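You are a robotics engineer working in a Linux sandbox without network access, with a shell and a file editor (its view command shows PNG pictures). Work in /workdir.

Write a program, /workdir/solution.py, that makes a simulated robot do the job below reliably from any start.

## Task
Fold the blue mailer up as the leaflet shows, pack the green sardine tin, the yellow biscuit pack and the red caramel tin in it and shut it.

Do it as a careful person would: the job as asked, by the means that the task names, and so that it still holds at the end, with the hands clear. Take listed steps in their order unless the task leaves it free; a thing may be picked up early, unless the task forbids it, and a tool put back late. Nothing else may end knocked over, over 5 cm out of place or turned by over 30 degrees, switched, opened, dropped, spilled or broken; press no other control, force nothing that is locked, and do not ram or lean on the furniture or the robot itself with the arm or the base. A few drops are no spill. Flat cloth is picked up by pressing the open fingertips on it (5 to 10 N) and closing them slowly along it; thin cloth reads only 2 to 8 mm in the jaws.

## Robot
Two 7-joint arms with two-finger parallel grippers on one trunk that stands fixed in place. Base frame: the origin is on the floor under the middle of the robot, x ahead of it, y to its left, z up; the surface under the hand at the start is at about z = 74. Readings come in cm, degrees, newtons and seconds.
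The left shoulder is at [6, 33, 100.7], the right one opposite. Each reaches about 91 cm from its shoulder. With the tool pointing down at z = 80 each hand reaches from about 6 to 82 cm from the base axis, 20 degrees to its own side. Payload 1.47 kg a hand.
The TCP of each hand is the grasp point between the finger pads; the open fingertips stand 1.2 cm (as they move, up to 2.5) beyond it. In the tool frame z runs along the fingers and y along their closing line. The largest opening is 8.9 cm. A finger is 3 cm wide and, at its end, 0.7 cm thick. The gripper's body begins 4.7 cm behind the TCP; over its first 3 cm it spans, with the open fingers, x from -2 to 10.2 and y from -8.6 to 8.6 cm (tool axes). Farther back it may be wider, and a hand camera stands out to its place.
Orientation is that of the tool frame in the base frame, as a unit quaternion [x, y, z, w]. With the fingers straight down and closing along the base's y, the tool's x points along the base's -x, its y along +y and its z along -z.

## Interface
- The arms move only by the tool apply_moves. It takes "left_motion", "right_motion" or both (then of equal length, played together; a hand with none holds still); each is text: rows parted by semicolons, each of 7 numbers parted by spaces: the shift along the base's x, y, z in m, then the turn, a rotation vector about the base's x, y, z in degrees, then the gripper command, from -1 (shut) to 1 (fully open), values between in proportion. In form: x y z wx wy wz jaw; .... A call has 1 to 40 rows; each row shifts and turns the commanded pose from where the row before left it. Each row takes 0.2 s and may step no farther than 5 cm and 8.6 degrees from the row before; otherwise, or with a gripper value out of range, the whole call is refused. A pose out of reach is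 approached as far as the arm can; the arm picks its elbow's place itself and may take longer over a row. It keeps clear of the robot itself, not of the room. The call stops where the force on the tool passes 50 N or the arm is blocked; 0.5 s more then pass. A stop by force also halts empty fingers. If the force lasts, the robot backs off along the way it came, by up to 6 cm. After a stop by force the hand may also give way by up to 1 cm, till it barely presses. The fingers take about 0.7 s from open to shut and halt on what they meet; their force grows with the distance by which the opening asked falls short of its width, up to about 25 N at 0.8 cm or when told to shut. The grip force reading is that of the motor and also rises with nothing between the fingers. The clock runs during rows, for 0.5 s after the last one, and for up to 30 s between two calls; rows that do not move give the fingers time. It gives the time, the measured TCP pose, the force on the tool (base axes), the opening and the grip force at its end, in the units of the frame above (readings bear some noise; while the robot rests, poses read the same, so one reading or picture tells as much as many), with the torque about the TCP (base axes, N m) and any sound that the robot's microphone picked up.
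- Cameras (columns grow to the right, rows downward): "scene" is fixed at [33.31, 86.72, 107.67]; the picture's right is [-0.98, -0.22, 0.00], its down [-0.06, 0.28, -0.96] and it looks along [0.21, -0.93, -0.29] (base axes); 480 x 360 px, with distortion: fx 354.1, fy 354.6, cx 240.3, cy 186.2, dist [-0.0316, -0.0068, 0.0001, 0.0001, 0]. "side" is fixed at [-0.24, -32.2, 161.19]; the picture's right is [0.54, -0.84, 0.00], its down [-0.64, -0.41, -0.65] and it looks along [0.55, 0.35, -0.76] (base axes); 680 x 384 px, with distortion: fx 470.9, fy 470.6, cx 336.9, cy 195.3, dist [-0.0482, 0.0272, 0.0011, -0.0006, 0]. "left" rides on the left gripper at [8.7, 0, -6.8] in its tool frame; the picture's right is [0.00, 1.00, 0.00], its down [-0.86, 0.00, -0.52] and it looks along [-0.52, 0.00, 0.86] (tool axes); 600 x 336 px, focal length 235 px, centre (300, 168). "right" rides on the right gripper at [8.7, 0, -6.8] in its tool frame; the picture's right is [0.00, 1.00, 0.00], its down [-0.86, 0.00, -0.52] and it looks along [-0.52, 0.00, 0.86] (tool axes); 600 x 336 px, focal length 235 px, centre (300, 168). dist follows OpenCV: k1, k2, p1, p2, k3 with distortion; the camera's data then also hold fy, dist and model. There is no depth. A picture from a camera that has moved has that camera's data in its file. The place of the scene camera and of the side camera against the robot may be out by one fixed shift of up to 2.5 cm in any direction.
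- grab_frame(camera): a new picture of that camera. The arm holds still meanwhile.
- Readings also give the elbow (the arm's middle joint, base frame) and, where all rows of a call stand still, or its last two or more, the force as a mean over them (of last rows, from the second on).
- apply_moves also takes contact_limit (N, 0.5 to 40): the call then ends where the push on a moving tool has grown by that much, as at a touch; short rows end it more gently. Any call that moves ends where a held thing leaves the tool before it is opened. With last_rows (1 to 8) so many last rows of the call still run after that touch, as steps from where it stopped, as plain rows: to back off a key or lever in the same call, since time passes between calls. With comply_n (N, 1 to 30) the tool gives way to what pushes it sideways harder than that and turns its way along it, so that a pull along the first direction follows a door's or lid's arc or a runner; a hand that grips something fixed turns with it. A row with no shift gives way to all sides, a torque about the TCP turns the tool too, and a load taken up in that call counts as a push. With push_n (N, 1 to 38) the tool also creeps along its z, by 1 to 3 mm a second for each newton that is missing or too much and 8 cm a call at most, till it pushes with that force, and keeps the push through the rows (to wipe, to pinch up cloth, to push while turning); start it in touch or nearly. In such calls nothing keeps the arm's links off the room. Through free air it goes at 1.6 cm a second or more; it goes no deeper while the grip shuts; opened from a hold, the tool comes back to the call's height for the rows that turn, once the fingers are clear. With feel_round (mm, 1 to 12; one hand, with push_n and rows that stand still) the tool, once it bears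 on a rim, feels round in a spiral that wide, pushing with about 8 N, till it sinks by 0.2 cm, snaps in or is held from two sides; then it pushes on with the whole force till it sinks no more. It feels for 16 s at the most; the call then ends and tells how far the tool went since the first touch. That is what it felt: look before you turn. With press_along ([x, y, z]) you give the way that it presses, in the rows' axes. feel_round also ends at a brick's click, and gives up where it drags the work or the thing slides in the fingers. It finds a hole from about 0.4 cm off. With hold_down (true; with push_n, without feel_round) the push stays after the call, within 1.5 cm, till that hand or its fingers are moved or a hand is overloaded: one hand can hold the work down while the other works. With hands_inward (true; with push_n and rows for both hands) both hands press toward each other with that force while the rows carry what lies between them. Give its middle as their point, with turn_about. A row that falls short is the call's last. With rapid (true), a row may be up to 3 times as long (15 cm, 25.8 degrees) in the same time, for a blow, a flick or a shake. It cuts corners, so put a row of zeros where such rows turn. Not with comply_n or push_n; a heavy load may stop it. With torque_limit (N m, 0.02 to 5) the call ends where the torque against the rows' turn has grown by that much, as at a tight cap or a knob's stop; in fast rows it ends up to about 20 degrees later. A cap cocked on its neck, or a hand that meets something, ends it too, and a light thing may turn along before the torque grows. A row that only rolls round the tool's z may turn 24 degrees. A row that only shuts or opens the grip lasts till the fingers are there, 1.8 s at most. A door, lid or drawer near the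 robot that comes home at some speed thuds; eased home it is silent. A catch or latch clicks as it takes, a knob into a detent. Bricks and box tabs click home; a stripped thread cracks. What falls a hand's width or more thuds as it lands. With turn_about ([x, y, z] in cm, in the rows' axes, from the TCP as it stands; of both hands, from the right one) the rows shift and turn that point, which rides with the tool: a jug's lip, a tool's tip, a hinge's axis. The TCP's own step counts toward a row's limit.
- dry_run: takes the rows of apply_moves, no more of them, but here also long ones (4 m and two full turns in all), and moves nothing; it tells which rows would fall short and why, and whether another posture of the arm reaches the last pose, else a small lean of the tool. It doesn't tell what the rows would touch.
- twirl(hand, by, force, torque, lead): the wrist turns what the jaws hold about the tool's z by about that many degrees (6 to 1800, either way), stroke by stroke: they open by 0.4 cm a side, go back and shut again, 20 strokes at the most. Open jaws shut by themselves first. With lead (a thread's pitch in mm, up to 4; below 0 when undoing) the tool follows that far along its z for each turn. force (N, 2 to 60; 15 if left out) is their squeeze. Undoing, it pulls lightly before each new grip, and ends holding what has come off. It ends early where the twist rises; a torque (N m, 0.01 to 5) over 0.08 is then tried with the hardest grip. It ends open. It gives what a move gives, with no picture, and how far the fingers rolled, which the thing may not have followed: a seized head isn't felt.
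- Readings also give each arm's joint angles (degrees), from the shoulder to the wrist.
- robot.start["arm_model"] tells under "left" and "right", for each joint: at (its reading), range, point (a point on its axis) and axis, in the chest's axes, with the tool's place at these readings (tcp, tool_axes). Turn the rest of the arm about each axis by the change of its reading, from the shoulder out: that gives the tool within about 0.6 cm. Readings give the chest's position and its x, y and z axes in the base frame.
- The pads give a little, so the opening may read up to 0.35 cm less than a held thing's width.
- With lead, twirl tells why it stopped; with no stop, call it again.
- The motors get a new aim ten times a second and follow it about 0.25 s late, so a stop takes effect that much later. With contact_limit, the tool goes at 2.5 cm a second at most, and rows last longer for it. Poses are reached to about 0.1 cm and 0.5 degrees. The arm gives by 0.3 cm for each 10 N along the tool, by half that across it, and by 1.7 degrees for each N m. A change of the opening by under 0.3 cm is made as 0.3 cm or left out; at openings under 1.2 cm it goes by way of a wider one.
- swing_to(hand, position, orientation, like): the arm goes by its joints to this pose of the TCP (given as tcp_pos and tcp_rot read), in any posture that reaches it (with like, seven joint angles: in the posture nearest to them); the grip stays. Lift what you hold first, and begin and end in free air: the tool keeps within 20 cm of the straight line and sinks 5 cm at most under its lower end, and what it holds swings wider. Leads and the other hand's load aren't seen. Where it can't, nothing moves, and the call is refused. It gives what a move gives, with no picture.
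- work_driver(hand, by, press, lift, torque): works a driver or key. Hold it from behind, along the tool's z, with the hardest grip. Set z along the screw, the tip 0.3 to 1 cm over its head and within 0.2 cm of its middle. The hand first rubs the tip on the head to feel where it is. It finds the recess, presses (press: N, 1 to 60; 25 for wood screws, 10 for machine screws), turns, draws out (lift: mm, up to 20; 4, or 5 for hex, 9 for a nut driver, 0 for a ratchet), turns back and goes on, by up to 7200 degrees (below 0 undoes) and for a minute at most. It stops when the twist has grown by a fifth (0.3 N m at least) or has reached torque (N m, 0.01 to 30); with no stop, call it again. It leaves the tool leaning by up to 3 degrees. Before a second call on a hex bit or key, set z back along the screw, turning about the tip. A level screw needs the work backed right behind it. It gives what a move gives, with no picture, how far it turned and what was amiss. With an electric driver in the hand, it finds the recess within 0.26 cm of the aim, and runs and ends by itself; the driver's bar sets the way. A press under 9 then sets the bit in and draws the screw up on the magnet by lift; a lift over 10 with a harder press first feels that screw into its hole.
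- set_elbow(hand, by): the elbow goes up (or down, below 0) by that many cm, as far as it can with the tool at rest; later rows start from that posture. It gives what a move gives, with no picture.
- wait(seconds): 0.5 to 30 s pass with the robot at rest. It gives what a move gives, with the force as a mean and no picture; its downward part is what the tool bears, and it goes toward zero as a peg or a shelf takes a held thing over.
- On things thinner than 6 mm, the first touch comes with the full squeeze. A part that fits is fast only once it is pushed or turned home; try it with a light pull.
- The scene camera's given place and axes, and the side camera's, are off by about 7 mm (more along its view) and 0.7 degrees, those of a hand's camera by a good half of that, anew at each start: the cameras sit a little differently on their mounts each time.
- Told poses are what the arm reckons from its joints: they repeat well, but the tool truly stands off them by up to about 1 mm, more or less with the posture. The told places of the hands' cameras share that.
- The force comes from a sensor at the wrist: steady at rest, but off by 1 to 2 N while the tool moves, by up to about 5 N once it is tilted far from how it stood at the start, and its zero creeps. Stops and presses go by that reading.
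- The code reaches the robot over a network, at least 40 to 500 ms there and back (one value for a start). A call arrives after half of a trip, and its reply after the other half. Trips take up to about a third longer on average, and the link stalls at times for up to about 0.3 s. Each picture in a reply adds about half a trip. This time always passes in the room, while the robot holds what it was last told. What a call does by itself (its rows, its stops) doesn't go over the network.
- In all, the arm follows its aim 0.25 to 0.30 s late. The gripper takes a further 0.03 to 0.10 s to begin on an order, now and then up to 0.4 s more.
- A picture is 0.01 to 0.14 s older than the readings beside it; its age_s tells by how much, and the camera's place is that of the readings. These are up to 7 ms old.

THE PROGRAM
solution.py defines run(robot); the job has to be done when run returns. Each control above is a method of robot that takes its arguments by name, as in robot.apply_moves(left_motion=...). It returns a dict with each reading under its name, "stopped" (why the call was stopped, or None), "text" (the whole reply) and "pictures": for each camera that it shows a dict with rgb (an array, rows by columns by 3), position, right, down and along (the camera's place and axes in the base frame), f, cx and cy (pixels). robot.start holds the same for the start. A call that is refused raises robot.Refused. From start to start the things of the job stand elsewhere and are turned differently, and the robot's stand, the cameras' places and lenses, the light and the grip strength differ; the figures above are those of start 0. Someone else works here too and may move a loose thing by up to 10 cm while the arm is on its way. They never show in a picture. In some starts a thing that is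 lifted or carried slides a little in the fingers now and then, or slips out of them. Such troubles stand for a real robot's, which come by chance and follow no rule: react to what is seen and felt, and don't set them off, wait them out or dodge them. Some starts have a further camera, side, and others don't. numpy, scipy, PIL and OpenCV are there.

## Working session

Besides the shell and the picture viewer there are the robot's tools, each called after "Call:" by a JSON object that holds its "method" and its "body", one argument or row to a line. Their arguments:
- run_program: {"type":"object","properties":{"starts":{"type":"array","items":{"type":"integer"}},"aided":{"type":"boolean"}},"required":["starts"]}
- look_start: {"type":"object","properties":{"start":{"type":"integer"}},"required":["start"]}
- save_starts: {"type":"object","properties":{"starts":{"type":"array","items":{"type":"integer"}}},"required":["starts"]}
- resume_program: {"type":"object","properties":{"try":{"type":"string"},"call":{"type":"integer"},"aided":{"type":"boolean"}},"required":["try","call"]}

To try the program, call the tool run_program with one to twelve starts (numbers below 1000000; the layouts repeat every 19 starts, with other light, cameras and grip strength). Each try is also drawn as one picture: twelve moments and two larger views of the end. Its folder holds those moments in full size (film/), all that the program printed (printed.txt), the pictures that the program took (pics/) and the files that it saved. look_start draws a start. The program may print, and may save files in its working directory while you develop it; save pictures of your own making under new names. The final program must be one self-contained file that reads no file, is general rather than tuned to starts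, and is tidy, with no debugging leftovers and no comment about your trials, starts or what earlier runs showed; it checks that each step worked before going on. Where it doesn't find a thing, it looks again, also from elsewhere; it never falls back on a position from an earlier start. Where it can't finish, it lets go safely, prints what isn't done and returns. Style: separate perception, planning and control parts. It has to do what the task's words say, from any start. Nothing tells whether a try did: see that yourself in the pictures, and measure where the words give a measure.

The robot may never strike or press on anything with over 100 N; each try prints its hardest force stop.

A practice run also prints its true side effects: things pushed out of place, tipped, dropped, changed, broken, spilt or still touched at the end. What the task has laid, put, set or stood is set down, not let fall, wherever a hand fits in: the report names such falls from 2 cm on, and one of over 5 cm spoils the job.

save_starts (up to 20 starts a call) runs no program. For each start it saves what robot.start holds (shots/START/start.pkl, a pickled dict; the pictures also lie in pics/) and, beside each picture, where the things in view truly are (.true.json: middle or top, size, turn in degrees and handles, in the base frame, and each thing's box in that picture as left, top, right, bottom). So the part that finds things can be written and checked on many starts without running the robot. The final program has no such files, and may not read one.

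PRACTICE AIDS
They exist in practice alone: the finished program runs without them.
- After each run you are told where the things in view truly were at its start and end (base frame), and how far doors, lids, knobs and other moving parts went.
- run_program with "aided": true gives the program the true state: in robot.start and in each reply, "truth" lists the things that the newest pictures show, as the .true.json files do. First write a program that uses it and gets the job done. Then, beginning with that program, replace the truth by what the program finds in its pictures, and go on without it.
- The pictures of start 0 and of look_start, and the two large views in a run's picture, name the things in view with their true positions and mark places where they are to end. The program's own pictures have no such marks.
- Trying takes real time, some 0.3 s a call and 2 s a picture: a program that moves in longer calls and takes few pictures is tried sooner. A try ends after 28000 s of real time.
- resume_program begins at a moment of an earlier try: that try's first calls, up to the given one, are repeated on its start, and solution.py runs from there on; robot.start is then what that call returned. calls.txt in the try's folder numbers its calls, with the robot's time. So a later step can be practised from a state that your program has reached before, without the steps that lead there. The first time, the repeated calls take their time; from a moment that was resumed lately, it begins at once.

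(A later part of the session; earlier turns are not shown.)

```bash
cd /workdir; ls; cat X; cat L; wc -l dev/*.py; cat dev/lib2.py
```

```text
L
X
dev
geo_truth.py
ls_truth.py
pics
runs
shots
solution.py
start0
#!/bin/bash
cat /workdir/dev/lib2.py /workdir/dev/steps.py - > /workdir/solution.py
#!/bin/bash
cat $(ls -d /workdir/runs/* | tail -1)/log.txt | sed 's/the force on the tool changed by as much as was asked; the commanded pose now lies on the row.s line, as far along as the tool got/TOUCH/; s/  */ /g' | cut -c1-${1:-330}
   29 dev/ik1.py
   44 dev/kin.py
   34 dev/lib0.py
  177 dev/lib1.py
  253 dev/lib2.py
   16 dev/rect.py
   18 dev/show.py
  300 dev/steps.py
   23 dev/topdown.py
  894 total
import numpy as np, cv2, pickle, time, json
from scipy.spatial.transform import Rotation as Rot

def rz(d): return Rot.from_euler('z', d, degrees=True).as_matrix()
def ry(d): return Rot.from_euler('y', d, degrees=True).as_matrix()
def rx(d): return Rot.from_euler('x', d, degrees=True).as_matrix()
def V(*a): return np.array(a, float)
def unit(v): return np.asarray(v, float) / np.linalg.norm(v)
def sind(a): return np.sin(np.radians(a))
def cosd(a): return np.cos(np.radians(a))
DOWN = np.diag([-1., 1., -1.])
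HANDS = ('left', 'right')
def tipz(w): return -2.99 + np.sqrt(5.5 ** 2 - (w / 2 - .9) ** 2)
def down(cam):
    "tool straight down, camera side at this azimuth"
    return rz(cam - 180) @ DOWN
def fm(v, n=1): return '(' + ','.join(('%.*f' % (n, x)).replace('0.', '.') if abs(x) < 1 else '%.*f' % (n, x) for x in v) + ')'
LOG = open('log.txt', 'w')
def log(*a):
    print(*a, file=LOG); LOG.flush()
SHORT = {'front wall':'F','back wall':'B','left front ear':'lfe','right front ear':'rfe','left back ear':'lbe','right back ear':'rbe','left outer wall':'lo','left wall top':'lt','left inner wall':'li','right outer wall':'ro','right wall top':'rt','right inner wall':'ri','lid':'L','tuck flap':'T','left lid wing':'lw','right lid wing':'rw'}


class ArmModel:
    """Forward and inverse kinematics of one arm from the screw axes that the robot reports."""

    def __init__(self, start, hand):
        model = start['arm_model'][hand]
        chest = np.array(start['chest position'], float)
        self.at = np.radians(model['at'])
        self.limits = np.radians(model['range'])
        self.points = np.array(model['point'], float) + chest
        self.axes = np.array([unit(a) for a in model['axis']])
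        self.tcp = np.array(model['tcp'], float) + chest
        self.tool = Rot.from_matrix(np.array(model['tool_axes'], float).T).as_matrix()

    def forward(self, q):
        """Tool position and rotation, and each joint's point and axis, at joint angles q (radians)."""
        turns = Rot.from_rotvec(self.axes * (q - self.at)[:, None]).as_matrix()
        R, t = np.eye(3), np.zeros(3)
        points, axes = np.empty((7, 3)), np.empty((7, 3))
        for i in range(7):
            points[i], axes[i] = R @ self.points[i] + t, R @ self.axes[i]
            R = R @ turns[i]
            t = points[i] - R @ self.points[i]
        return R @ self.tcp + t, R @ self.tool, points, axes

    def solve(self, q, p, R, rounds=12):
        """Joint angles near q that give the pose, and what is left of the error (cm)."""
        for _ in range(rounds):
            here, turned, points, axes = self.forward(q)
            error = np.r_[p - here, 20 * Rot.from_matrix(R @ turned.T).as_rotvec()]
            if np.linalg.norm(error) < 0.05:
                break
            J = np.c_[np.cross(axes, here - points), 20 * axes].T
            q = q + J.T @ np.linalg.solve(J @ J.T + 2 * np.eye(6), error)
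        return q, np.linalg.norm(error)

    def follow(self, q, poses):
        """Joint angles at the end of a path, and the least margin to a joint's end on the way (degrees)."""
        margin = 180.0
        for p, R in poses:
            q, error = self.solve(q, p, R)
            room = np.degrees(np.minimum(q - self.limits[:, 0], self.limits[:, 1] - q).min())
            margin = min(margin, room, 180.0 if error < 0.3 else -10 * error)
        return q, margin

class Halt(Exception): pass
def run(robot):
    try: main(robot)
    except Halt: log('HALT')

class Rig:
    def __init__(s, robot, n=0):
        s.robot = robot; s.last = robot.start; s.n = n; s.T = {}; s.lenient = False; s.stale = set(HANDS)
        s.cmd = {h: s.pose(h) for h in HANDS}
        s.w = {h: s.last[h + '_grip_width'] for h in HANDS}
        s.note(robot.start)
        st = robot.start if 'arm_model' in robot.start else pickle.load(open('/workdir/shots/0/start.pkl', 'rb'))
        s.arm = {h: ArmModel(st, h) for h in HANDS}
        s.frame()
    def note(s, r):
        s.seen = {t['name']: t for t in r.get('truth', [])}
        s.T.update(s.seen)
    def frame(s):
        P, Q = [], []
        for n, q in (('back wall', (0, 6.65)), ('front wall', (0, -6.65)), ('right outer wall', (10.82, 0)), ('left outer wall', (-10.82, 0))):
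            if 'blue mailer ' + n in s.seen: P.append(s.seen['blue mailer ' + n]['pivot'][:2]); Q.append(q)
        m = s.seen.get('blue mailer')
        if m: P.append(m['centre'][:2]); Q.append((0, 0))
        if not P: log('  no frame'); s.O = getattr(s, 'O', V(*s.T['blue mailer']['centre'][:2], 74.) if 'blue mailer' in s.T else V(40, 10, 74)); s.B = getattr(s, 'B', rz(-90)); return
        p = np.array(P) @ [1, 1j]; q = np.array(Q) @ [1, 1j]
        e = ((p - p.mean()) * np.conj(q - q.mean())).sum()
        for n, sg in (('back wall', 1), ('front wall', -1), ('right outer wall', 1j), ('left outer wall', -1j)):
            if 'blue mailer ' + n in s.seen: e += 30 * sg * (np.array(s.seen['blue mailer ' + n]['axis'][:2]) @ [1, 1j])
        if m: e += 30 * np.exp(1j * np.radians(m['yaw']))
        e /= abs(e); o = p.mean() - e * q.mean()
        s.O = V(o.real, o.imag, 74.0); s.B = rz(np.degrees(np.angle(e)))
    def pose(s, h):
        return np.array(s.last[h + '_tcp_pos'], float), Rot.from_quat(s.last[h + '_tcp_rot']).as_matrix()
    def state(s):
        a = ' '.join('%s=%.0f' % (v, s.seen['blue mailer ' + k]['now']) for k, v in SHORT.items() if 'blue mailer ' + k in s.seen and abs(s.seen['blue mailer ' + k]['now']) > .5)
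        m = s.seen.get('blue mailer')
        b = ' box=%s y%.0f t%.0f' % (fm(m['centre']), m['yaw'], m['tilt']) if m else ''
        old, s.oldb = getattr(s, 'oldb', ''), b
        return a + (b if b != old else '')
    def report(s, tag, hands):
        t = ''
        for h in hands:
            p, R = s.pose(h)
            t += ' %s:%s e%s f%s' % (h[0], fm(s.tip(h), 1), fm(s.B.T @ (p - s.cmd[h][0]), 2), fm(s.B.T @ s.last[h + '_force'], 1))
        for h in HANDS:
            if h not in hands and np.linalg.norm(s.last[h + '_force']) > 2: t += ' %s:f%s' % (h[0], fm(s.B.T @ s.last[h + '_force'], 0))
        extra = [l for l in s.last['text'].split('\n') if not any(l.startswith(k) for k in ('clock', 'left_', 'right_', 'chest', 'left joints', 'right joints', 'truth', 'stops so far'))]
        if tag.startswith('touch'): extra = [l for l in extra if 'as much as was asked' not in l]
        if tag.endswith('^') and not extra: return
        log('#%d %s t=%.0f%s | %s %s' % (s.n, tag, s.last['clock'], t, s.state(), extra or ''))
    def tcp(s, tip, R, w, pt=(0, 0, 0)):
        "box-frame fingertip pose -> base TCP pose"
        R = s.B @ R
        return s.O + s.B @ np.asarray(tip, float) - R @ (V(0, 0, tipz(w)) + pt), R, w
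    def rows(s, h, way, step, turn):
        out = []; p0, R0 = s.cmd[h]
        for (p, R, w), n in zip(way, step):
            rv = Rot.from_matrix(R @ R0.T).as_rotvec(degrees=True)
            out += [' '.join('%.6f' % v for v in [*((p - p0) / n / 100), *(rv / n), np.clip(w / 8.87 * 2 - 1, -1, 1)])] * n
            p0, R0 = p, R
        return out
    def play(s, tag='', step=3.0, turn=8.0, hold=0, **kw):
        ways = {h: kw.pop(h) for h in HANDS if h in kw}
        ways = {h: (w if isinstance(w, list) else [w]) for h, w in ways.items()}
        m = max(len(w) for w in ways.values())
        ways = {h: w + [w[-1]] * (m - len(w) + hold) for h, w in ways.items()}
        ns = np.ones(m + hold, int)
        for h, way in ways.items():
            p0, R0 = s.cmd[h]
            for i, (p, R, w) in enumerate(way):
                ns[i] = max(ns[i], np.ceil(np.linalg.norm(p - p0) / step - 1e-6), np.ceil(np.degrees(Rot.from_matrix(R @ R0.T).magnitude()) / turn - 1e-6))
                p0, R0 = p, R
        rows = {h: s.rows(h, w, ns, turn) for h, w in ways.items()}
        for i in range(0, ns.sum(), 40):
            s.last = s.robot.apply_moves(**{h + '_motion': ';'.join(r[i:i + 40]) for h, r in rows.items()}, **kw); s.n += 1
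            s.note(s.last)
            if s.last['stopped']: break
        for h, w in ways.items():
            s.cmd[h] = w[-1][:2]; s.w[h] = w[-1][2]
        s.report(tag, ways)
        if 'short by' in s.last['text'] and not s.lenient: raise Halt
        for h in ways:
            if s.last['stopped'] or 'short' in s.last['text'] or (h in s.stale and np.linalg.norm(s.last[h + '_force']) < 2):
                s.cmd[h] = s.pose(h); s.stale.discard(h)
            if 'push_n' in kw:
                p, R = s.pose(h); s.cmd[h] = (p - np.array(s.last[h + '_force']) * V(.06, .06, .03), s.cmd[h][1]); s.stale.add(h)
        return s.last
    def shift(s, h, d, w=None):
        return s.cmd[h][0] + s.B @ V(*d), s.cmd[h][1], s.w[h] if w is None else w
    def ang(s, k):
        return s.T['blue mailer ' + {v: k for k, v in SHORT.items()}[k]]['now']
    def tip(s, h, pt=(0, 0, 0)):
        p, R = s.pose(h)
        return s.B.T @ (p + R @ (V(0, 0, tipz(s.last[h + '_grip_width'])) + pt) - s.O)
    def pic(s, cam):
        r = s.robot.grab_frame(camera=cam); s.n += 1; s.note(r)
        c = r['pictures'][cam]
        cv2.imwrite('p%03d_%s.png' % (s.n, cam), c['rgb'][..., ::-1])
        pickle.dump(dict({k: v for k, v in c.items() if k != 'rgb'}, truth=s.seen), open('p%03d_%s.pkl' % (s.n, cam), 'wb'))
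        return c
    def yaw_to(s, h, tip, cam, w, via):
        "travel with the tool down, camera azimuth (box frame) going from via to cam without wrapping"
        p0 = s.cmd[h][0]; p1 = s.tcp(tip, down(cam), w)[0]
        return [(p0 + (p1 - p0) * k / 6, s.B @ down(via + (cam - via) * k / 6), w) for k in range(1, 7)]
    def route(s, h, goal, lift=0):
        "waypoints to goal, rolling about the tool's z whichever way the wrist allows"
        p0, R0 = s.cmd[h]; p1, R1, w = goal
        z0, z1 = R0[:, 2], R1[:, 2]
        ax = np.cross(z0, z1); sw = ax / (np.linalg.norm(ax) + 1e-9) * np.arctan2(np.linalg.norm(ax), z0 @ z1)
        D = (Rot.from_rotvec(sw).as_matrix() @ R0).T @ R1
        roll = np.degrees(np.arctan2(D[1, 0], D[0, 0]))
        best = None
        for r in (roll, roll - 360 * np.sign(roll)):
            n = int(max(1, np.ceil(np.hypot(r, np.degrees(np.linalg.norm(sw))) / 7.9), np.ceil(np.linalg.norm(p1 - p0) / 3)))
            way = [(p0 + (p1 - p0) * t + V(0, 0, lift * np.sin(np.pi * t)), Rot.from_rotvec(sw * t).as_matrix() @ R0 @ rz(r * t), w) for t in np.arange(1, n + 1) / n]
            q, m = s.arm[h].follow(np.radians(s.last[h + '_joint angles']), [x[:2] for x in way[1::2] + way[-1:]])
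            sc = min(m, 20) - abs(r) / 1000
            if best is None or sc > best[0]: best = sc, way, q, m
        s.pred = np.degrees(best[2]).round()
        if best[3] < 5: log('   route margin', h, round(best[3], 1), s.pred)
        return best[1]

    def G(s, tip, cam, az=0, lean=0, w=0, pt=(0, 0, 0), m=1):
        "box-frame pose of a finger point; m=-1 mirrors it to the left side"
        tip = V(*tip); pt = V(*pt)
        if m < 0: tip[0] *= -1; pt[1] *= -1; cam = 180 - cam; az = 180 - az
        return s.tcp(tip, Rot.from_rotvec(V(-sind(az), cosd(az), 0) * lean, degrees=True).as_matrix() @ down(cam), w, pt)
    def up(s, h, z, w=None):
        p, R = s.cmd[h]
        return V(p[0], p[1], max(p[2], 74 + z)), R, s.w[h] if w is None else w
    def posture(s, h, poses):
        arm = s.arm[h]; p, R = poses[0][:2]; side = 1 if h == 'left' else -1
        d = p - 25 * R[:, 2] - arm.points[0]; az = np.arctan2(d[1], d[0]); best = None
        dense = [poses[0][:2]]
        for p1, R1, *_ in poses[1:]:
            p0, R0 = dense[-1]; rv = Rot.from_matrix(R1 @ R0.T).as_rotvec()
            n = int(max(1, np.ceil(np.linalg.norm(p1 - p0) / 5), np.ceil(np.linalg.norm(rv) / .3)))
            dense += [(p0 + (p1 - p0) * t, Rot.from_rotvec(rv * t).as_matrix() @ R0) for t in np.arange(1, n + 1) / n]
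        for bias in (0, 30, -30):
            q = np.r_[az, np.radians([10, 0, 100, 0, 70, 0])]
            here, R0 = arm.forward(q)[:2]
            z0, z1 = R0[:, 2], R[:, 2]; ax = np.cross(z0, z1); sw = ax / (np.linalg.norm(ax) + 1e-9) * np.arctan2(np.linalg.norm(ax), z0 @ z1)
            for t in (.25, .5, .75, 1, 1):
                q[2] = np.radians(bias * side)
                q, e = arm.solve(q, here + (p - here) * t, Rot.from_rotvec(sw * t).as_matrix() @ R0)
            D = arm.forward(q)[1].T @ R
            roll = np.arctan2(D[1, 0], D[0, 0]) * np.sign(arm.forward(q)[3][6] @ z1)
            q[6] = (q[6] + roll + np.pi) % (2 * np.pi) - np.pi
            q, e = arm.solve(q, p, R)
            m = arm.follow(q, dense)[1]
            sc = min(m, 15) - abs(bias) / 10
            if best is None or sc > best[0]: best = sc, q, m
            if m > 15: break
        if best[2] < 8: log('   margin', h, round(best[2], 1), np.degrees(best[1]).round())
        return np.degrees(best[1])
    def go(s, h, goal, z, tag='go', then=()):
        "up to height z, swing across, down"
        top = s.up(h, z, goal[2])
        s.play(tag + '^', step=4, **{h: top})
        hover = (V(*goal[0][:2], max(goal[0][2], 74 + z)), goal[1], goal[2])
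        s.swing(h, hover, [goal, *then])
        return s.play(tag, step=4, **{h: goal})
    def travel(s, h, goal, z, tag='travel^', via=()):
        "up to height z, straight across, down"
        way = [s.up(h, z)]
        for v in via: way.append((s.O + s.B @ V(*v), way[-1][1], s.w[h]))
        keep = s.cmd[h]; s.cmd[h] = way[-1][:2]
        way += s.route(h, (V(*goal[0][:2], max(goal[0][2], 74 + z)), goal[1], goal[2])) + [goal]
        s.cmd[h] = keep
        return s.play(tag, step=4, **{h: way})
    def swing(s, h, pose, then=()):
        q = s.posture(h, [pose, *then])
        s.last = s.robot.swing_to(hand=h, position=pose[0].tolist(), orientation=Rot.from_matrix(pose[1]).as_quat().tolist(), like=q.tolist()); s.n += 1
        s.cmd[h] = pose[:2]; s.stale.discard(h)
        log('#%d swing %s %s' % (s.n, h[0], np.round(s.last[h + '_joint angles']).astype(int).tolist()), s.last['stopped'] or '')
    def press(s, h, n=20, lean=(0, 0, 0)):
        "lean: sideways force (box frame) that the blank is to put on the hand"
        s.play('touch^', contact_limit=4, step=.4, **{h: s.shift(h, (0, 0, -2.5))})
        kw = dict(push_n=n, hold_down=True, press_along=[0, 0, -1])
        back = s.B.T @ unit((s.arm[h].points[0] - s.cmd[h][0]) * V(1, 1, 0))
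        s.play('press^', hold=3, step=.15, **kw, **{h: s.shift(h, back * .02 * n)})
        f = (s.B.T @ s.last[h + '_force'] - lean) * V(1, 1, 0)
        s.play('ease', hold=3, step=.2, **kw, **{h: s.shift(h, f * .065)})
        if s.last['stopped']: raise Halt
    def see(s):
        s.pic('side'); a = dict(s.seen); s.pic('scene'); s.seen = {**a, **s.seen}; s.frame(); log('#%d =' % s.n, s.state(), fm(s.O, 2))
```

```bash
cd /workdir; cat dev/steps.py
```

```text
def yaw_of(g): return np.degrees(np.arctan2(g.B[1, 0], g.B[0, 0]))
def swivel(g, by):
    "left finger pushes the left panel's edge"
    sg = np.sign(by); h = 'left'
    start = V(-23.3, sg * 8.0, 0); pivot = V(14.5, 6, 0)
    g.go(h, g.G(start + V(0, 0, 1.2), 0), 6)
    g.play('touch', contact_limit=3, step=.3, left=g.shift(h, (0, 0, -2.5)))
    z = g.tip(h)[2] + .03
    c = V(-23.3, sg * 6.85, z)
    g.play('swivel', step=1, left=[g.G(c, 0)] + [g.G(pivot + rz(a) @ (c - pivot), a) for a in np.linspace(0, by, 8)[1:]])
    g.play('up', left=g.up(h, 8))

def drag(g, h, x, y):
    d = V(x, y, 74) - g.O
    g.go(h, g.G((0, 4, 1.5), 0), 6)
    g.play('touch', contact_limit=4, step=.4, **{h: g.shift(h, (0, 0, -2.5))})
    p, R = g.cmd[h]
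    g.play('drag', push_n=14, press_along=[0, 0, -1], step=.7, **{h: [(p, R, 0)] * 3 + [(p + d + unit(d) * .6, R, 0)]})
    g.play('up', **{h: g.up(h, 10)})

def hinge_pt(theta, r, off):
    "outward distance from the hinge and height of a point r along a panel and off behind its mid-plane"
    return r * cosd(theta) + off * sind(theta), .15 + r * sind(theta) - off * cosd(theta)



def turn_about(axis, deg): return Rot.from_rotvec(V(*axis) * deg, degrees=True).as_matrix()
def force(g, h): return g.B.T @ np.array(g.last[h + '_force'])
def park(g, h):
    s = 1 if h == 'left' else -1
    g.play('park^', step=4, **{h: g.up(h, 16)})
    g.swing(h, (V(38, 50 * s if s > 0 else -22, 100), DOWN @ rz(180), g.w[h]))

def pry(g, h, edge, az, cam, hinge_az, r, angles, push, name, w=8.87, gap=.7, lean=3, z=10):
    "pad against the panel's edge at 'edge' (X,Y); az: outward normal of the edge; r: distance to the hinge"
    out = V(cosd(az), sind(az), 0); e = V(*edge, 0); rad = V(cosd(hinge_az), sind(hinge_az), 0)
    pt = V(0, w / 2 * np.sign(down(cam)[:, 1] @ out), 0)
    if z: g.travel(h, g.G(e + gap * out + V(0, 0, .8), cam, az, lean, w, pt), z)
    else: g.play('go^', **{h: g.G(e + gap * out + V(0, 0, .8), cam, az, lean, w, pt)})
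    zero = force(g, h)
    g.play('touch^', contact_limit=3, step=.3, **{h: g.shift(h, (0, 0, -2))})
    z0 = g.tip(h, pt)[2]; give = push / 11; s = ''; ok = True; met = False
    for th in angles:
        T = turn_about(np.cross(rad, V(0, 0, 1)), th)
        g.play('^', step=.3, **{h: g.G(e - r * rad + T @ (r * rad - give * out) + V(0, 0, z0 + .03 * push * min(1, th / 6)), cam, az, lean, w, pt)})
        f = T.T @ (force(g, h) - zero); A = f @ out
        s += ' %d:%.0f A%.1f N%.1f' % (th, g.ang(name), A, -f[2])
        if met and A < .25 * push: ok = False; break
        met = met or A > .4 * push
        if met: give += np.clip((push - A) / 11, -.3, .3) * (th > 0)
    g.play('off', **{h: g.shift(h, T @ out * (give + .8) + out * .7)})
    log('  pry', name, 'z0 %.2f give %.2f' % (z0, give), s)
    return ok and met

def fold_front(g):
    h = 'left'; X = -6.5
    g.go('right', g.G((0, 0, 1.5), 90, 0, 35), 10); g.press('right', 28, (0, 6, 0))
    g.see()
    for k in range(3):
        if pry(g, h, (X, -14.15), 270, 180, 270, 7.5, (0, 4, 8, 12, 16, 20, 25, 30, 35), 11, 'F', z=0 if k else 10): break
        g.see()
    else: raise Halt
    g.see()
    def edge(th, over, r, w, lean=20):
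        d, z = hinge_pt(th, r, .15)
        return g.G((X, -6.65 - d, z), 180, 270, lean, w, (0, -w / 2, -over))
    g.play('under^', left=[g.G((X, -15.3, 3), 180, 270, 20, 5, (0, -2.5, 0)), g.G((X, -15.2, .45), 180, 270, 20, 5, (0, -2.5, 0))])
    g.play('sweep', step=1, left=[edge(th, .6 + (th - 8) / 32, 7.15, 5 - (th - 8) / 25) for th in range(8, 71, 5)])
    if g.ang('F') < 50: raise Halt
    g.play('grip', step=.5, hold=2, left=[pinch_front(g, 70, 1.5), pinch_front(g, 70)])
    park(g, 'right')
def pinch_front(g, th, w=0, X=-6.5):
    d, z = hinge_pt(th, 4.8, 0)
    return g.G((X, -6.65 - d, z), 180, 270, 90 - th, w)

def carry(g, h, x, y, yaw=-90):
    "moves the blank by the held wall"
    p, R = g.cmd[h]; O1 = V(x, y, 74); d = (yaw - yaw_of(g) + 180) % 360 - 180
    way = [(g.O + (O1 - g.O) * t + rz(d * t) @ (p - g.O) + V(0, 0, .15), rz(d * t) @ R, g.w[h]) for t in (0, .25, .5, .75, 1)]
    way.append((way[-1][0] - V(0, 0, .15),) + way[-1][1:])
    g.O = O1; g.B = rz(yaw)
    g.play('carry', step=1.5, turn=4, **{h: way})

def axes(z, y):
    z = unit(z); y = unit(y - (y @ z) * z)
    return np.c_[np.cross(y, z), y, z]
def lid_push(g, th, X=-12.6, side=-1):
    u, n, l = V(0, cosd(th), sind(th)), V(0, -sind(th), cosd(th)), V(-1, 0, 0)
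    e, a, w = np.interp(th, (0, 60), (36, 0)), np.interp(th, (0, 80), (0, 28)), np.interp(th, (20, 70), (8.87, 1.6))
    R = axes(-(cosd(e) * (cosd(a) * l + sind(a) * u) + sind(e) * n), side * n)
    return g.tcp(V(X, 6.65, .15) + 16.5 * u + np.interp(th, (0, 30), (.8, -.15)) * n, R, w, (0, -side * w / 2, 0))
def pry_back(g):
    h = 'left'
    g.go('right', g.G((3, 0, 1.5), 180, 0, 25), 12); g.press('right', 20)
    g.see()
    for k in range(3):
        if pry(g, h, (-12, 25.85), 108.4, 18.4, 90, 19.2, (0, 3, 7, 12, 18, 25, 33, 42), 6, 'B', z=0 if k else 14): break
        g.see()
    else: raise Halt
def sweep_back(g, side=-1, top=146):
    h = 'left'; g.see()
    at = lambda th, X=-12.6: lid_push(g, th, X, side)
    g.go(h, at(0, -22), 20, 'go^', then=[at(th) for th in range(0, 141, 20)])
    g.play('in', step=1.5, left=at(0))
    g.play('sweep', step=2, left=[at(th) for th in range(6, 85, 6)])
    if g.ang('B') < 50: raise Halt
    g.play('back', step=2, left=[at(th) for th in range(78, 29, -6)])
    g.go('right', g.G((22.5, 0, 1.5), 0, w=8.87), 14); g.press('right', 25)
    g.see()
    g.play('over', step=2, left=[at(th) for th in np.linspace(30, top, 19)[1:]])
    g.robot.wait(seconds=15); g.n += 1
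    g.play('back', step=2, left=[at(th) for th in np.linspace(top, 80, 11)[1:]])
    g.play('out', left=[at(80, -24)])

def hold_front(g, h, X, cam):
    g.go(h, g.G((X * 4, -8, 20), cam, w=5), 14, 'go^')
    g.play('go^', **{h: g.G((X, -7.4, 10), cam, w=5)})
    g.play('down^', **{h: g.G((X, -7.4, 4.6), cam, w=5)})
    g.play('pinch', hold=2, **{h: [g.G((X, -6.65, 4.6), cam, w=2.5), g.G((X, -6.65, 4.6), cam, w=0)]})
def bear(g, h, n=10):
    g.play('bear', hold=4, push_n=n, hold_down=True, press_along=[0, 0, -1], **{h: g.shift(h, (0, 0, 0))})

def ear_pose(g, m, k, al, rho, z=1.7, off=0):
    "m: +1 right, -1 left; k: +1 back, -1 front"
    t, n = V(cosd(al), -k * sind(al), 0), V(sind(al), k * cosd(al), 0)
    c = V(10.5, k * (6.65 + (.5 if k > 0 else 0)), z) + rho * t + n * (.15 + off + .37 * abs(n[0]) + 1.6 * abs(n[1]))
    return g.G(c, 270, 0, 55, 0, m=m)
def fold_ears(g, h, m, top=142):
    for k in (-1, 1):
        arc = [ear_pose(g, m, k, al, np.interp(al, (80, 135), (4.3, 4.9))) for al in np.linspace(0, top, 13)]
        if k < 0: g.go(h, ear_pose(g, m, k, 0, 4.3, off=2), 12, 'go^', then=arc)
        else: g.play('round^', **{h: [g.G((19.5, 0, 2.5), 270, 0, 55, m=m), ear_pose(g, m, k, 0, 9, 2.5, 2), ear_pose(g, m, k, 0, 4.3, off=2)]})
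        g.play('ear', step=1.2, **{h: arc})
        g.robot.wait(seconds=3); g.n += 1
        g.play('out', step=1.5, **{h: [arc[-3], arc[-5], g.G((15, k * 2, 2), 270, 0, 55, m=m)]})

def wall_pose(g, m, a, bc, r, lean, w):
    "leading fingertip on the inner wall's outer face"
    psi = a + bc; u = lambda d: V(cosd(d), 0, sind(d))
    n = u(psi - 90)
    P = V(10.82, 0, .15) + 7.51 * u(a) + .69 * u(a + bc / 2) + r * u(psi) + .15 * n
    lead = u(180 - lean)
    sg = np.sign(down(270)[0, 1]) * -1
    return g.G(P, 270, 0, lean, w, (0, sg * (w / 2 + (.65 if lead @ n < 0 else 0)), 0), m=m)
def raise_side(g, h, m):
    nm = 'r' if m > 0 else 'l'
    for k in range(3):
        if pry(g, h, (26.35 * m, 0), 90 - 90 * m, 270, 90 - 90 * m, 7.7, (0, 6, 13, 20, 28, 37, 47, 58), 8, nm + 'i', w=7, lean=4, z=0 if k else 6): break
        g.see()
    else: raise Halt
    u = lambda d: V(cosd(d), 0, sind(d))
    def tip(a, bc, r, lean, w=5): return g.G(V(10.82, 0, .15) + 8.2 * u(a) + r * u(a + bc) + .15 * u(a + bc - 90), 270, 0, lean, w, (0, -SG * w / 2, 0), m=m)
    g.play('under^', **{h: [tip(0, 30, 10, 20), tip(0, 7, 8.6, 40)]})
    g.play('in', step=1, **{h: [tip(0, 8, 6.5, 40), tip(0, 18, 5.3, 40), tip(0, 35, 4.5, 40)]})
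    g.play('lift', step=1, **{h: [tip(a, 40, 4.3, max(0, 40 - a)) for a in range(10, 81, 10)]})
    g.play('up', **{h: [tip(60, 30, 5, 0), g.G((18, 0, 18), 270, w=5, m=m)]})
SG = -np.sign(down(270)[0, 1])
def roll_side(g, h, m):
    g.play('behind', **{h: [g.up(h, 18), g.G((25, 0, 17), 270, 0, 20, m=m), g.G((25, 0, 7), 270, 0, 45, m=m)]})
    g.play('sweep', step=1.5, **{h: [wall_pose(g, m, a, min(45, a - 10), 5.0, 45 - (a - 30) / 4, 8.87 * np.clip((a - 45) / 45, 0, 1)) for a in range(30, 91, 10)]})
    g.play('fold', step=1.2, **{h: [wall_pose(g, m, 91, bc, 5.6, np.interp(bc, (45, 90), (30, 20)), 8.87) for bc in range(60, 91, 15)]})
    for bcs in ((100, 110, 120), (130, 140, 150), (160, 170)):
        way = []
        for bc in bcs:
            r = np.interp(bc, (90, 150), (5.6, 4.4)); lean = np.interp(bc, (90, 140), (20, 0))
            w = min(8.87, (1.0 + r * sind(bc) + np.interp(bc, (90, 125), (1.8, 0))) / cosd(lean))
            way.append(wall_pose(g, m, 90, bc, r, lean, w))
        g.play('roll', step=1, hold=1, **{h: way})
    g.play('down', step=.6, **{h: [g.G((10.45, 0, 3.2), 270, w=1.5, m=m), g.G((10.45, 0, 1.1), 270, w=1.5, m=m)]})
    g.play('snug', hold=3, **{h: g.shift(h, (0, 0, 0), .8)})
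    for z in (.9, .3, .3, .3, .3, .3, .3, .3):
        g.play('press', step=.3, hold=1, **{h: g.shift(h, (0, 0, -z))})
        if 'click' in g.last['text'] or g.last[h + '_force'][2] > 33: break
    else: raise Halt

def press_ears(g, h, m, n=15):
    at = lambda th, dz=0: g.G((10.9, 6.65 - 3.2 * sind(th) + 7.15 * cosd(th) - .33 - 3.25, .15 + 7.0 * sind(th) + 3.2 * cosd(th) + dz), 0, w=6.5, m=m)
    g.go(h, at(72, 1.2), 12, 'go^')
    g.play('touch', contact_limit=3, step=.3, **{h: g.shift(h, (0, 0, -2))})
    g.play('drag', step=.4, **{h: [at(th, -.25) for th in range(72, 91, 3)]})
    bear(g, h, n)
def let_go(g, h, z=12):
    g.play('open^', hold=2, **{h: g.shift(h, (0, 0, 0), 4)})
    g.play('up', **{h: g.up(h, z)})

def hold_wall(g, h, m):
    g.go(h, g.G((10.47, -2.5, 10), 270, w=4, m=m), 12, 'go^')
    g.play('hold', hold=3, **{h: [g.G((10.47, -2.5, 4.2), 270, w=4, m=m), g.G((10.47, -2.5, 4.2), 270, w=0, m=m)]}); bear(g, h, 8)
def tuck_pose(g, m, th, w, X=5.2):
    t = V(0, -sind(th), cosd(th)); z = V(-m, 0, 0)
    return g.tcp(V(m * X, 6.85, 20.6) + 4.2 * t, axes(z, np.cross(z, t)), w)
def fold_tuck(g, h, m, top=112):
    arc = [tuck_pose(g, m, th, 1.0) for th in np.linspace(0, top, 15)]
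    g.play('clear^', **{h: [g.up(h, 14), g.G((22, -3, 20), 270, w=5, m=m)]})
    g.swing(h, tuck_pose(g, m, 0, 5, 20), arc)
    g.play('in', hold=2, **{h: [tuck_pose(g, m, 0, 5), arc[0]]})
    g.play('tuck', **{h: arc})
    g.play('out', **{h: [tuck_pose(g, m, 70, 3), tuck_pose(g, m, 70, 3, 20)]})
def wing_pose(g, m, al, rho, off=0):
    t, n = V(cosd(al), -sind(al), 0), V(sind(al), cosd(al), 0)
    c = V(9.7, 6.85, 15) + rho * t + n * (.15 + off + .17 * abs(n[0]) + 1.6 * abs(n[1]))
    return g.G(c, 270, 0, 75, 0, m=m)
def fold_wing(g, h, m, top=180):
    arc = [wing_pose(g, m, al, np.interp(al, (0, 80, 150), (5, 4.5, 5.4))) for al in np.linspace(0, top, 19)]
    g.swing(h, wing_pose(g, m, 0, 12, 2.5), arc)
    g.play('in^', **{h: wing_pose(g, m, 0, 5, 2.5)})
    g.play('wing', step=1.2, **{h: arc})
    g.robot.wait(seconds=3); g.n += 1
    g.play('out', step=1.5, **{h: arc[-2:8:-2] + [wing_pose(g, m, 90, 4.5, 10)]})

def wing_pose(g, m, al, rho=5.4, off=0, z=13.4, dz=0):
    "closed fingertips against the wing's outer face"
    t, n = V(m * cosd(al), -sind(al), 0), V(m * sind(al), cosd(al), 0)
    R = rx(np.interp(al, (20, 130), (0, 32))) @ ry(m * 12) @ down(270)
    c = V(m * 9.7, 6.85, z + dz) + rho * t + n * (.15 + off + 1.6 * abs(n @ R[:, 0]) + .65 * abs(n @ R[:, 1]))
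    return g.tcp(c, R, 0)
def fold_wing(g, h, m, top=170, dbg=False):
    arc = [wing_pose(g, m, al, np.interp(al, (0, 60, 150), (5.2, 4.6, 5.0))) for al in np.linspace(0, top, 19)]
    hover = wing_pose(g, m, 0, 6.5, 2.5, dz=9)
    g.travel(h, hover, 20, via=[(m * 20, 0, 23)])
    g.play('in', **{h: wing_pose(g, m, 0, 5.2, 2.5)})
    for i in range(0, 19, 3) if dbg else (): g.play('wing', step=1.2, **{h: arc[i:i + 3]})
    if not dbg: g.play('wing', step=1.2, **{h: arc})
    g.play('out', step=1.5, **{h: arc[-2:9:-2] + [wing_pose(g, m, 85, 4.5, 2), wing_pose(g, m, 70, 4.5, 8, dz=6)]})

GOODS = {'car': ('red caramel tin', 5.5), 'bis': ('yellow biscuit pack', 5.0), 'sar': ('green sardine tin', 5.6)}
def item(g, k):
    t = g.T[GOODS[k][0]]
    return g.B.T @ (V(*t['centre']) - g.O), (t['yaw'] - yaw_of(g)) % 180
def goods(g): log('   ', *['%s %s %.0f' % (k, fm(item(g, k)[0]), item(g, k)[1]) for k in GOODS if GOODS[k][0] in g.seen])
def rim_pose(g, m, z): return g.G((10.3, 0, z), 0, 0, 18, 8.0, (-1.6, 0, 0), m=m)
def press_rim(g, h, m, n=15):
    g.travel(h, rim_pose(g, m, 9.2), 12, via=[(m * 20, -2, 16)])
    g.play('touch', contact_limit=3, step=.3, **{h: g.shift(h, (0, 0, -2))})
    bear(g, h, n)
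def pick(g, k, h='right'):
    c, yaw = item(g, k); w = GOODS[k][1]
    cam = min((yaw + 180, yaw + 360, yaw), key=lambda a: abs(a - 285))
    at = lambda z, w: g.G((c[0], c[1], z), cam, w=w)
    g.travel(h, at(11, w + 2), 11, via=[(20, -4, 13)]); g.pic(h)
    g.play('down^', **{h: at(c[2] - .3, w + 2)})
    g.play('grip', hold=4, **{h: at(c[2] - .3, w - .5)})
    f0 = force(g, h)
    g.play('lift', hold=3, **{h: at(c[2] + 1, w - .5)})
    log('   w', g.last[h + '_grip_width'], 'F', g.last[h + '_finger_force']); g.pic(h)
def place(g, k, X, Y, h='right'):
    w = GOODS[k][1]
    at = lambda x, y, z, d=-.5: g.G((x, y, z), 270, w=w + d)
    g.travel(h, at(X, -2.5, 10.5), 10, via=[(20, -4, 11.5)])
    g.play('over^', **{h: at(X, Y, 10.5)}); g.pic(h)
    g.play('lower', step=2, contact_limit=4, **{h: at(X, Y, 2)})
    g.play('touch', step=.3, contact_limit=2.5, **{h: at(X, Y, .5)})
    g.play('open^', hold=3, **{h: g.shift(h, (0, 0, .1), w + .7)})
    g.play('up', **{h: g.shift(h, (0, 0, 3))}); goods(g)
def slide(g, k, to, off, h='right'):
    c, _ = item(g, k); a = c * V(1, 1, 0) + V(*off, 0); d = V(*to, 0) - c * V(1, 1, 0)
    g.play('above^', hold=2, **{h: [g.shift(h, (0, 0, 0), 0), g.G(a + V(0, 0, 3.5), 270)]})
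    g.play('touch', step=.3, contact_limit=3, **{h: g.shift(h, (0, 0, -2))})
    g.play('slide', step=.5, push_n=5, press_along=[0, 0, -1], **{h: [g.shift(h, (0, 0, 0))] * 2 + [g.shift(h, d)]})
    g.play('up', **{h: g.shift(h, (0, 0, 2))}); goods(g)

def rim_pose(g, m, z): return g.G((10.0, 0, z), 0, 0, 18, 8.0, (-1.6, 0, 0), m=m)
def along(a): return V(0, -sind(a), cosd(a))
def outward(a): return V(0, cosd(a), sind(a))
HINGE = V(0, 6.65, 7.65)
def tuck_pose(g, m, th, roll, w, X=6.0):
    z = V(-m, 0, 0); x = -along(roll)
    return g.tcp(HINGE + V(m * X, .15, 12.95) + 4.0 * along(th), np.c_[x, np.cross(z, x), z], w)
def fold_tuck(g, h, m, top=116):
    arc = [tuck_pose(g, m, th, th + 17, 1.3) for th in np.linspace(13, top, 14)]
    g.play('clear^', **{h: [g.up(h, 14), g.G((24, -6, 20), 270, w=4.5, m=m)]})
    g.swing(h, tuck_pose(g, m, 0, 30, 4.5, 20), arc)
    g.play('in', **{h: [tuck_pose(g, m, 0, 30, 4.5), tuck_pose(g, m, 0, 30, 4.5), arc[0], arc[0]]})
    g.play('tuck', **{h: arc[:7]})
    g.play('tuck', **{h: arc[7:]})
    g.pic('scene')
    g.play('out', **{h: arc[-2:6:-1] + [tuck_pose(g, m, 58, 62, 4)] * 2 + [tuck_pose(g, m, 58, 62, 4, 20)]})
def straddle(g, lam, T, lean, slack=0, rho=3.8, X=0):
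    "front fingertip on the tuck, rear fingertip on the lid"
    front = HINGE + V(X, 0, 0) + 12.95 * along(lam) + rho * along(lam + T) + .15 * outward(lam + T)
    R = rx(lean) @ down(180); back = rx(lean) @ V(0, 1, 0)
    gap = (.15 - (front - HINGE) @ outward(lam)) / (back @ outward(lam))
    corner = (HINGE + 12.95 * along(lam) - front) @ back + .3
    w = min(8.87, max(gap, corner) + slack)
    return g.tcp(front, R, w, (0, -np.sign(R[:, 1] @ back) * w / 2, 0))
def lid_press(g, lam, s, lean=0, w=8.87, X=0):
    R = rx(lean) @ down(180)
    return g.tcp(HINGE + V(X, 0, 0) + s * along(lam) + .15 * outward(lam), R, w, (0, np.sign(R[1, 1]) * w / 2, 0))
def shut(g, h='left'):
    path = [(0, 25, 0, 4), (0, 55, 0, 2.8), (2, 70, 0, 2), (5, 85, 0, 1.6), (10, 98, 0, 1), (20, 108, 0, .3), (30, 113, 0, 0), (40, 116, 3, 0), (50, 116, 8, 0), (56, 116, 11, 0), (62, 115, 14, 0), (68, 108, 17, 0)]
    way = [straddle(g, *p) for p in path]
    g.play('up^', **{h: g.G((-18, -3, 27), 180, w=7)})
    g.play('over', **{h: [g.G((0, 4, 28), 180, w=7), way[0]]})
    for i in range(1, len(way), 2): g.play('shut', step=1, contact_limit=14, **{h: way[i:i + 2]}); g.pic('scene'); log('     ', g.state(), round(way[i][2], 1)); assert not g.last['stopped'] or 'left the tool' in g.last['stopped']
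    g.play('free', step=1, **{h: [lid_press(g, 69, 7.2, 8, 7.5), lid_press(g, 70, 7.2)]})
    for lam in (76, 82, 87, 90, 92): g.play('home', step=.5, **{h: lid_press(g, lam, 7.2)})
    g.see()
    g.play('off', step=1, **{h: g.shift(h, (0, 0, 5))})
    g.see()
```

```bash
cd /workdir; ls runs | tail -5; ls runs/$(ls runs | tail -1) | head -50; python3 - <<'E'
import pickle, json, numpy as np
for s in range(19):
    d=pickle.load(open(f'shots/{s}/start.pkl','rb'))
    th=json.load(open(f'shots/{s}/pics/000_scene.true.json'))['things']
    T={t['name']:t for t in th}
    for c in ('side','left','right'):
        try: T.update({t['name']:t for t in json.load(open(f'shots/{s}/pics/000_{c}.true.json'))['things']})
        except Exception as e: pass
    m=T.get('blue mailer')
    p=d['pictures']
    print(s, list(p), np.round(d['left_tcp_pos']), np.round(d['right_tcp_pos']), d['chest position'], m and (m['centre'],m['yaw']), round(p['left']['f'],1), round(p['right']['f'],1), p['left']['cx'], p['left'].get('dist'))
print(d.keys()); print(p['left'].keys(), p['scene'].keys())
print(T.keys())
E
```

```text
052_start7
053_start7
054_start7
055_start7
056_start7
calls.txt
film
film.png
log.txt
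p368_side.pkl
p368_side.png
p369_scene.pkl
p369_scene.png
p371_side.pkl
p371_side.png
p372_scene.pkl
p372_scene.png
p376_side.pkl
p376_side.png
p377_scene.pkl
p377_scene.png
p381_right.pkl
p381_right.png
p385_right.pkl
p385_right.png
p390_right.pkl
p390_right.png
p392_right.pkl
p392_right.png
p397_side.pkl
p397_side.png
p398_scene.pkl
p398_scene.png
p402_scene.pkl
p402_scene.png
p404_scene.pkl
p404_scene.png
p406_scene.pkl
p406_scene.png
p408_scene.pkl
p408_scene.png
p410_scene.pkl
p410_scene.png
p412_scene.pkl
p412_scene.png
p419_side.pkl
p419_side.png
p420_scene.pkl
p420_scene.png
p422_side.pkl
p422_side.png
p423_scene.pkl
p423_scene.png
pics
printed.txt
0 ['scene', 'right', 'left', 'side'] [57. 18. 98.] [ 46. -26. 102.] [0.01, -0.0, 100.72] ([38.5, 15.3, 74.1], -113.0) 235.1 235.1 300.0 None
1 ['scene', 'right', 'left', 'side'] [ 54.  36. 101.] [51. -9. 99.] [-0.0, -0.0, 100.69] ([34.1, 29.2, 74.1], -95.0) 235.1 235.1 300.0 None
2 ['scene', 'right', 'left', 'side'] [ 49.  20. 100.] [ 42. -20. 106.] [0.01, 0.01, 100.7] ([37.1, 21.6, 74.1], -106.0) 235.1 235.1 300.0 None
3 ['scene', 'right', 'left', 'side'] [ 43.  16. 101.] [ 39. -25. 105.] [0.0, -0.01, 100.7] ([45.6, 15.3, 74.1], -42.0) 235.1 235.1 300.0 None
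4 ['scene', 'right', 'left', 'side'] [ 46.   5. 101.] [ 47. -44. 105.] [0.02, -0.01, 100.69] ([45.2, 1.8, 74.1], -125.0) 235.1 235.1 300.0 None
5 ['scene', 'right', 'left', 'side'] [ 46.  22. 103.] [ 42. -19. 108.] [0.02, -0.0, 100.7] ([38.6, 23.3, 74.1], -72.0) 235.1 235.1 300.0 None
6 ['scene', 'right', 'left', 'side'] [ 55.  34. 101.] [ 50.  -8. 100.] [-0.01, 0.01, 100.68] ([45.3, 34.0, 74.1], -109.0) 235.1 235.1 300.0 None
7 ['scene', 'right', 'left', 'side'] [ 43.  17. 103.] [ 42. -19. 102.] [0.0, 0.01, 100.7] ([53.8, 21.2, 74.1], -96.0) 235.1 235.1 300.0 None
8 ['scene', 'right', 'left', 'side'] [ 44.  15. 102.] [ 46. -19. 100.] [-0.01, -0.01, 100.69] ([48.8, 22.8, 74.1], -125.0) 235.1 235.1 300.0 None
9 ['scene', 'right', 'left', 'side'] [ 45.   9. 100.] [ 49. -39.  99.] [-0.01, 0.0, 100.71] ([44.1, 11.0, 74.1], -110.0) 235.1 235.1 300.0 None
10 ['scene', 'right', 'left', 'side'] [ 49.  26. 100.] [ 43. -17. 107.] [0.0, 0.0, 100.72] ([42.2, 24.0, 74.1], -114.0) 235.1 235.1 300.0 None
11 ['scene', 'right', 'left', 'side'] [ 38.   8. 106.] [ 60. -29.  99.] [0.0, -0.0, 100.69] ([43.6, 17.8, 74.1], -114.0) 235.1 235.1 300.0 None
12 ['scene', 'right', 'left', 'side'] [ 40.  23. 106.] [ 38. -11. 107.] [-0.01, 0.01, 100.7] ([49.9, 24.8, 74.1], -59.0) 235.1 235.1 300.0 None
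13 ['scene', 'right', 'left', 'side'] [ 44.  13. 102.] [ 38. -27. 107.] [-0.01, -0.01, 100.7] ([39.9, 15.7, 74.1], -86.0) 235.1 235.1 300.0 None
14 ['scene', 'right', 'left', 'side'] [ 40.  23. 106.] [ 45. -10. 103.] [0.02, -0.01, 100.7] ([42.0, 27.1, 74.1], -110.0) 235.1 235.1 300.0 None
15 ['scene', 'right', 'left', 'side'] [ 42.  20. 101.] [ 45. -10.  98.] [0.01, -0.0, 100.7] ([42.5, 24.5, 74.1], -64.0) 235.1 235.1 300.0 None
16 ['scene', 'right', 'left', 'side'] [ 49.  10. 105.] [ 46. -38. 104.] [0.01, -0.0, 100.71] ([40.2, 12.4, 74.1], -122.0) 235.1 235.1 300.0 None
17 ['scene', 'right', 'left', 'side'] [ 42.  18. 105.] [ 45. -11. 104.] [0.02, -0.0, 100.69] ([51.9, 26.6, 74.1], -112.0) 235.1 235.1 300.0 None
18 ['scene', 'right', 'left', 'side'] [46. 23. 99.] [ 42. -19. 107.] [-0.01, -0.0, 100.72] ([42.6, 19.9, 74.1], -117.0) 235.1 235.1 300.0 None
dict_keys(['stopped', 'text', 'clock', 'left_tcp_pos', 'left_tcp_rot', 'left_force', 'left_moment', 'left_grip_width', 'left_finger_force', 'left_joint angles', 'left_elbow', 'right_tcp_pos', 'right_tcp_rot', 'right_force', 'right_moment', 'right_grip_width', 'right_finger_force', 'right_joint angles', 'right_elbow', 'chest position', 'chest axes', 'pictures', 'arm_model'])
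dict_keys(['position', 'right', 'down', 'along', 'f', 'cx', 'cy', 'age_s', 'rgb']) dict_keys(['position', 'right', 'down', 'along', 'f', 'cx', 'cy', 'fy', 'dist', 'model', 'age_s', 'rgb'])
dict_keys(['blue mailer', 'green sardine tin', 'blue mailer inside', 'yellow biscuit pack', 'red caramel tin', 'blue mailer back wall', 'blue mailer left outer wall', 'blue mailer front wall', 'blue mailer left back ear', 'blue mailer left wall top', 'blue mailer left front ear', 'blue mailer right outer wall', 'blue mailer left inner wall', 'blue mailer right back ear', 'blue mailer lid', 'blue mailer right front ear'])
```

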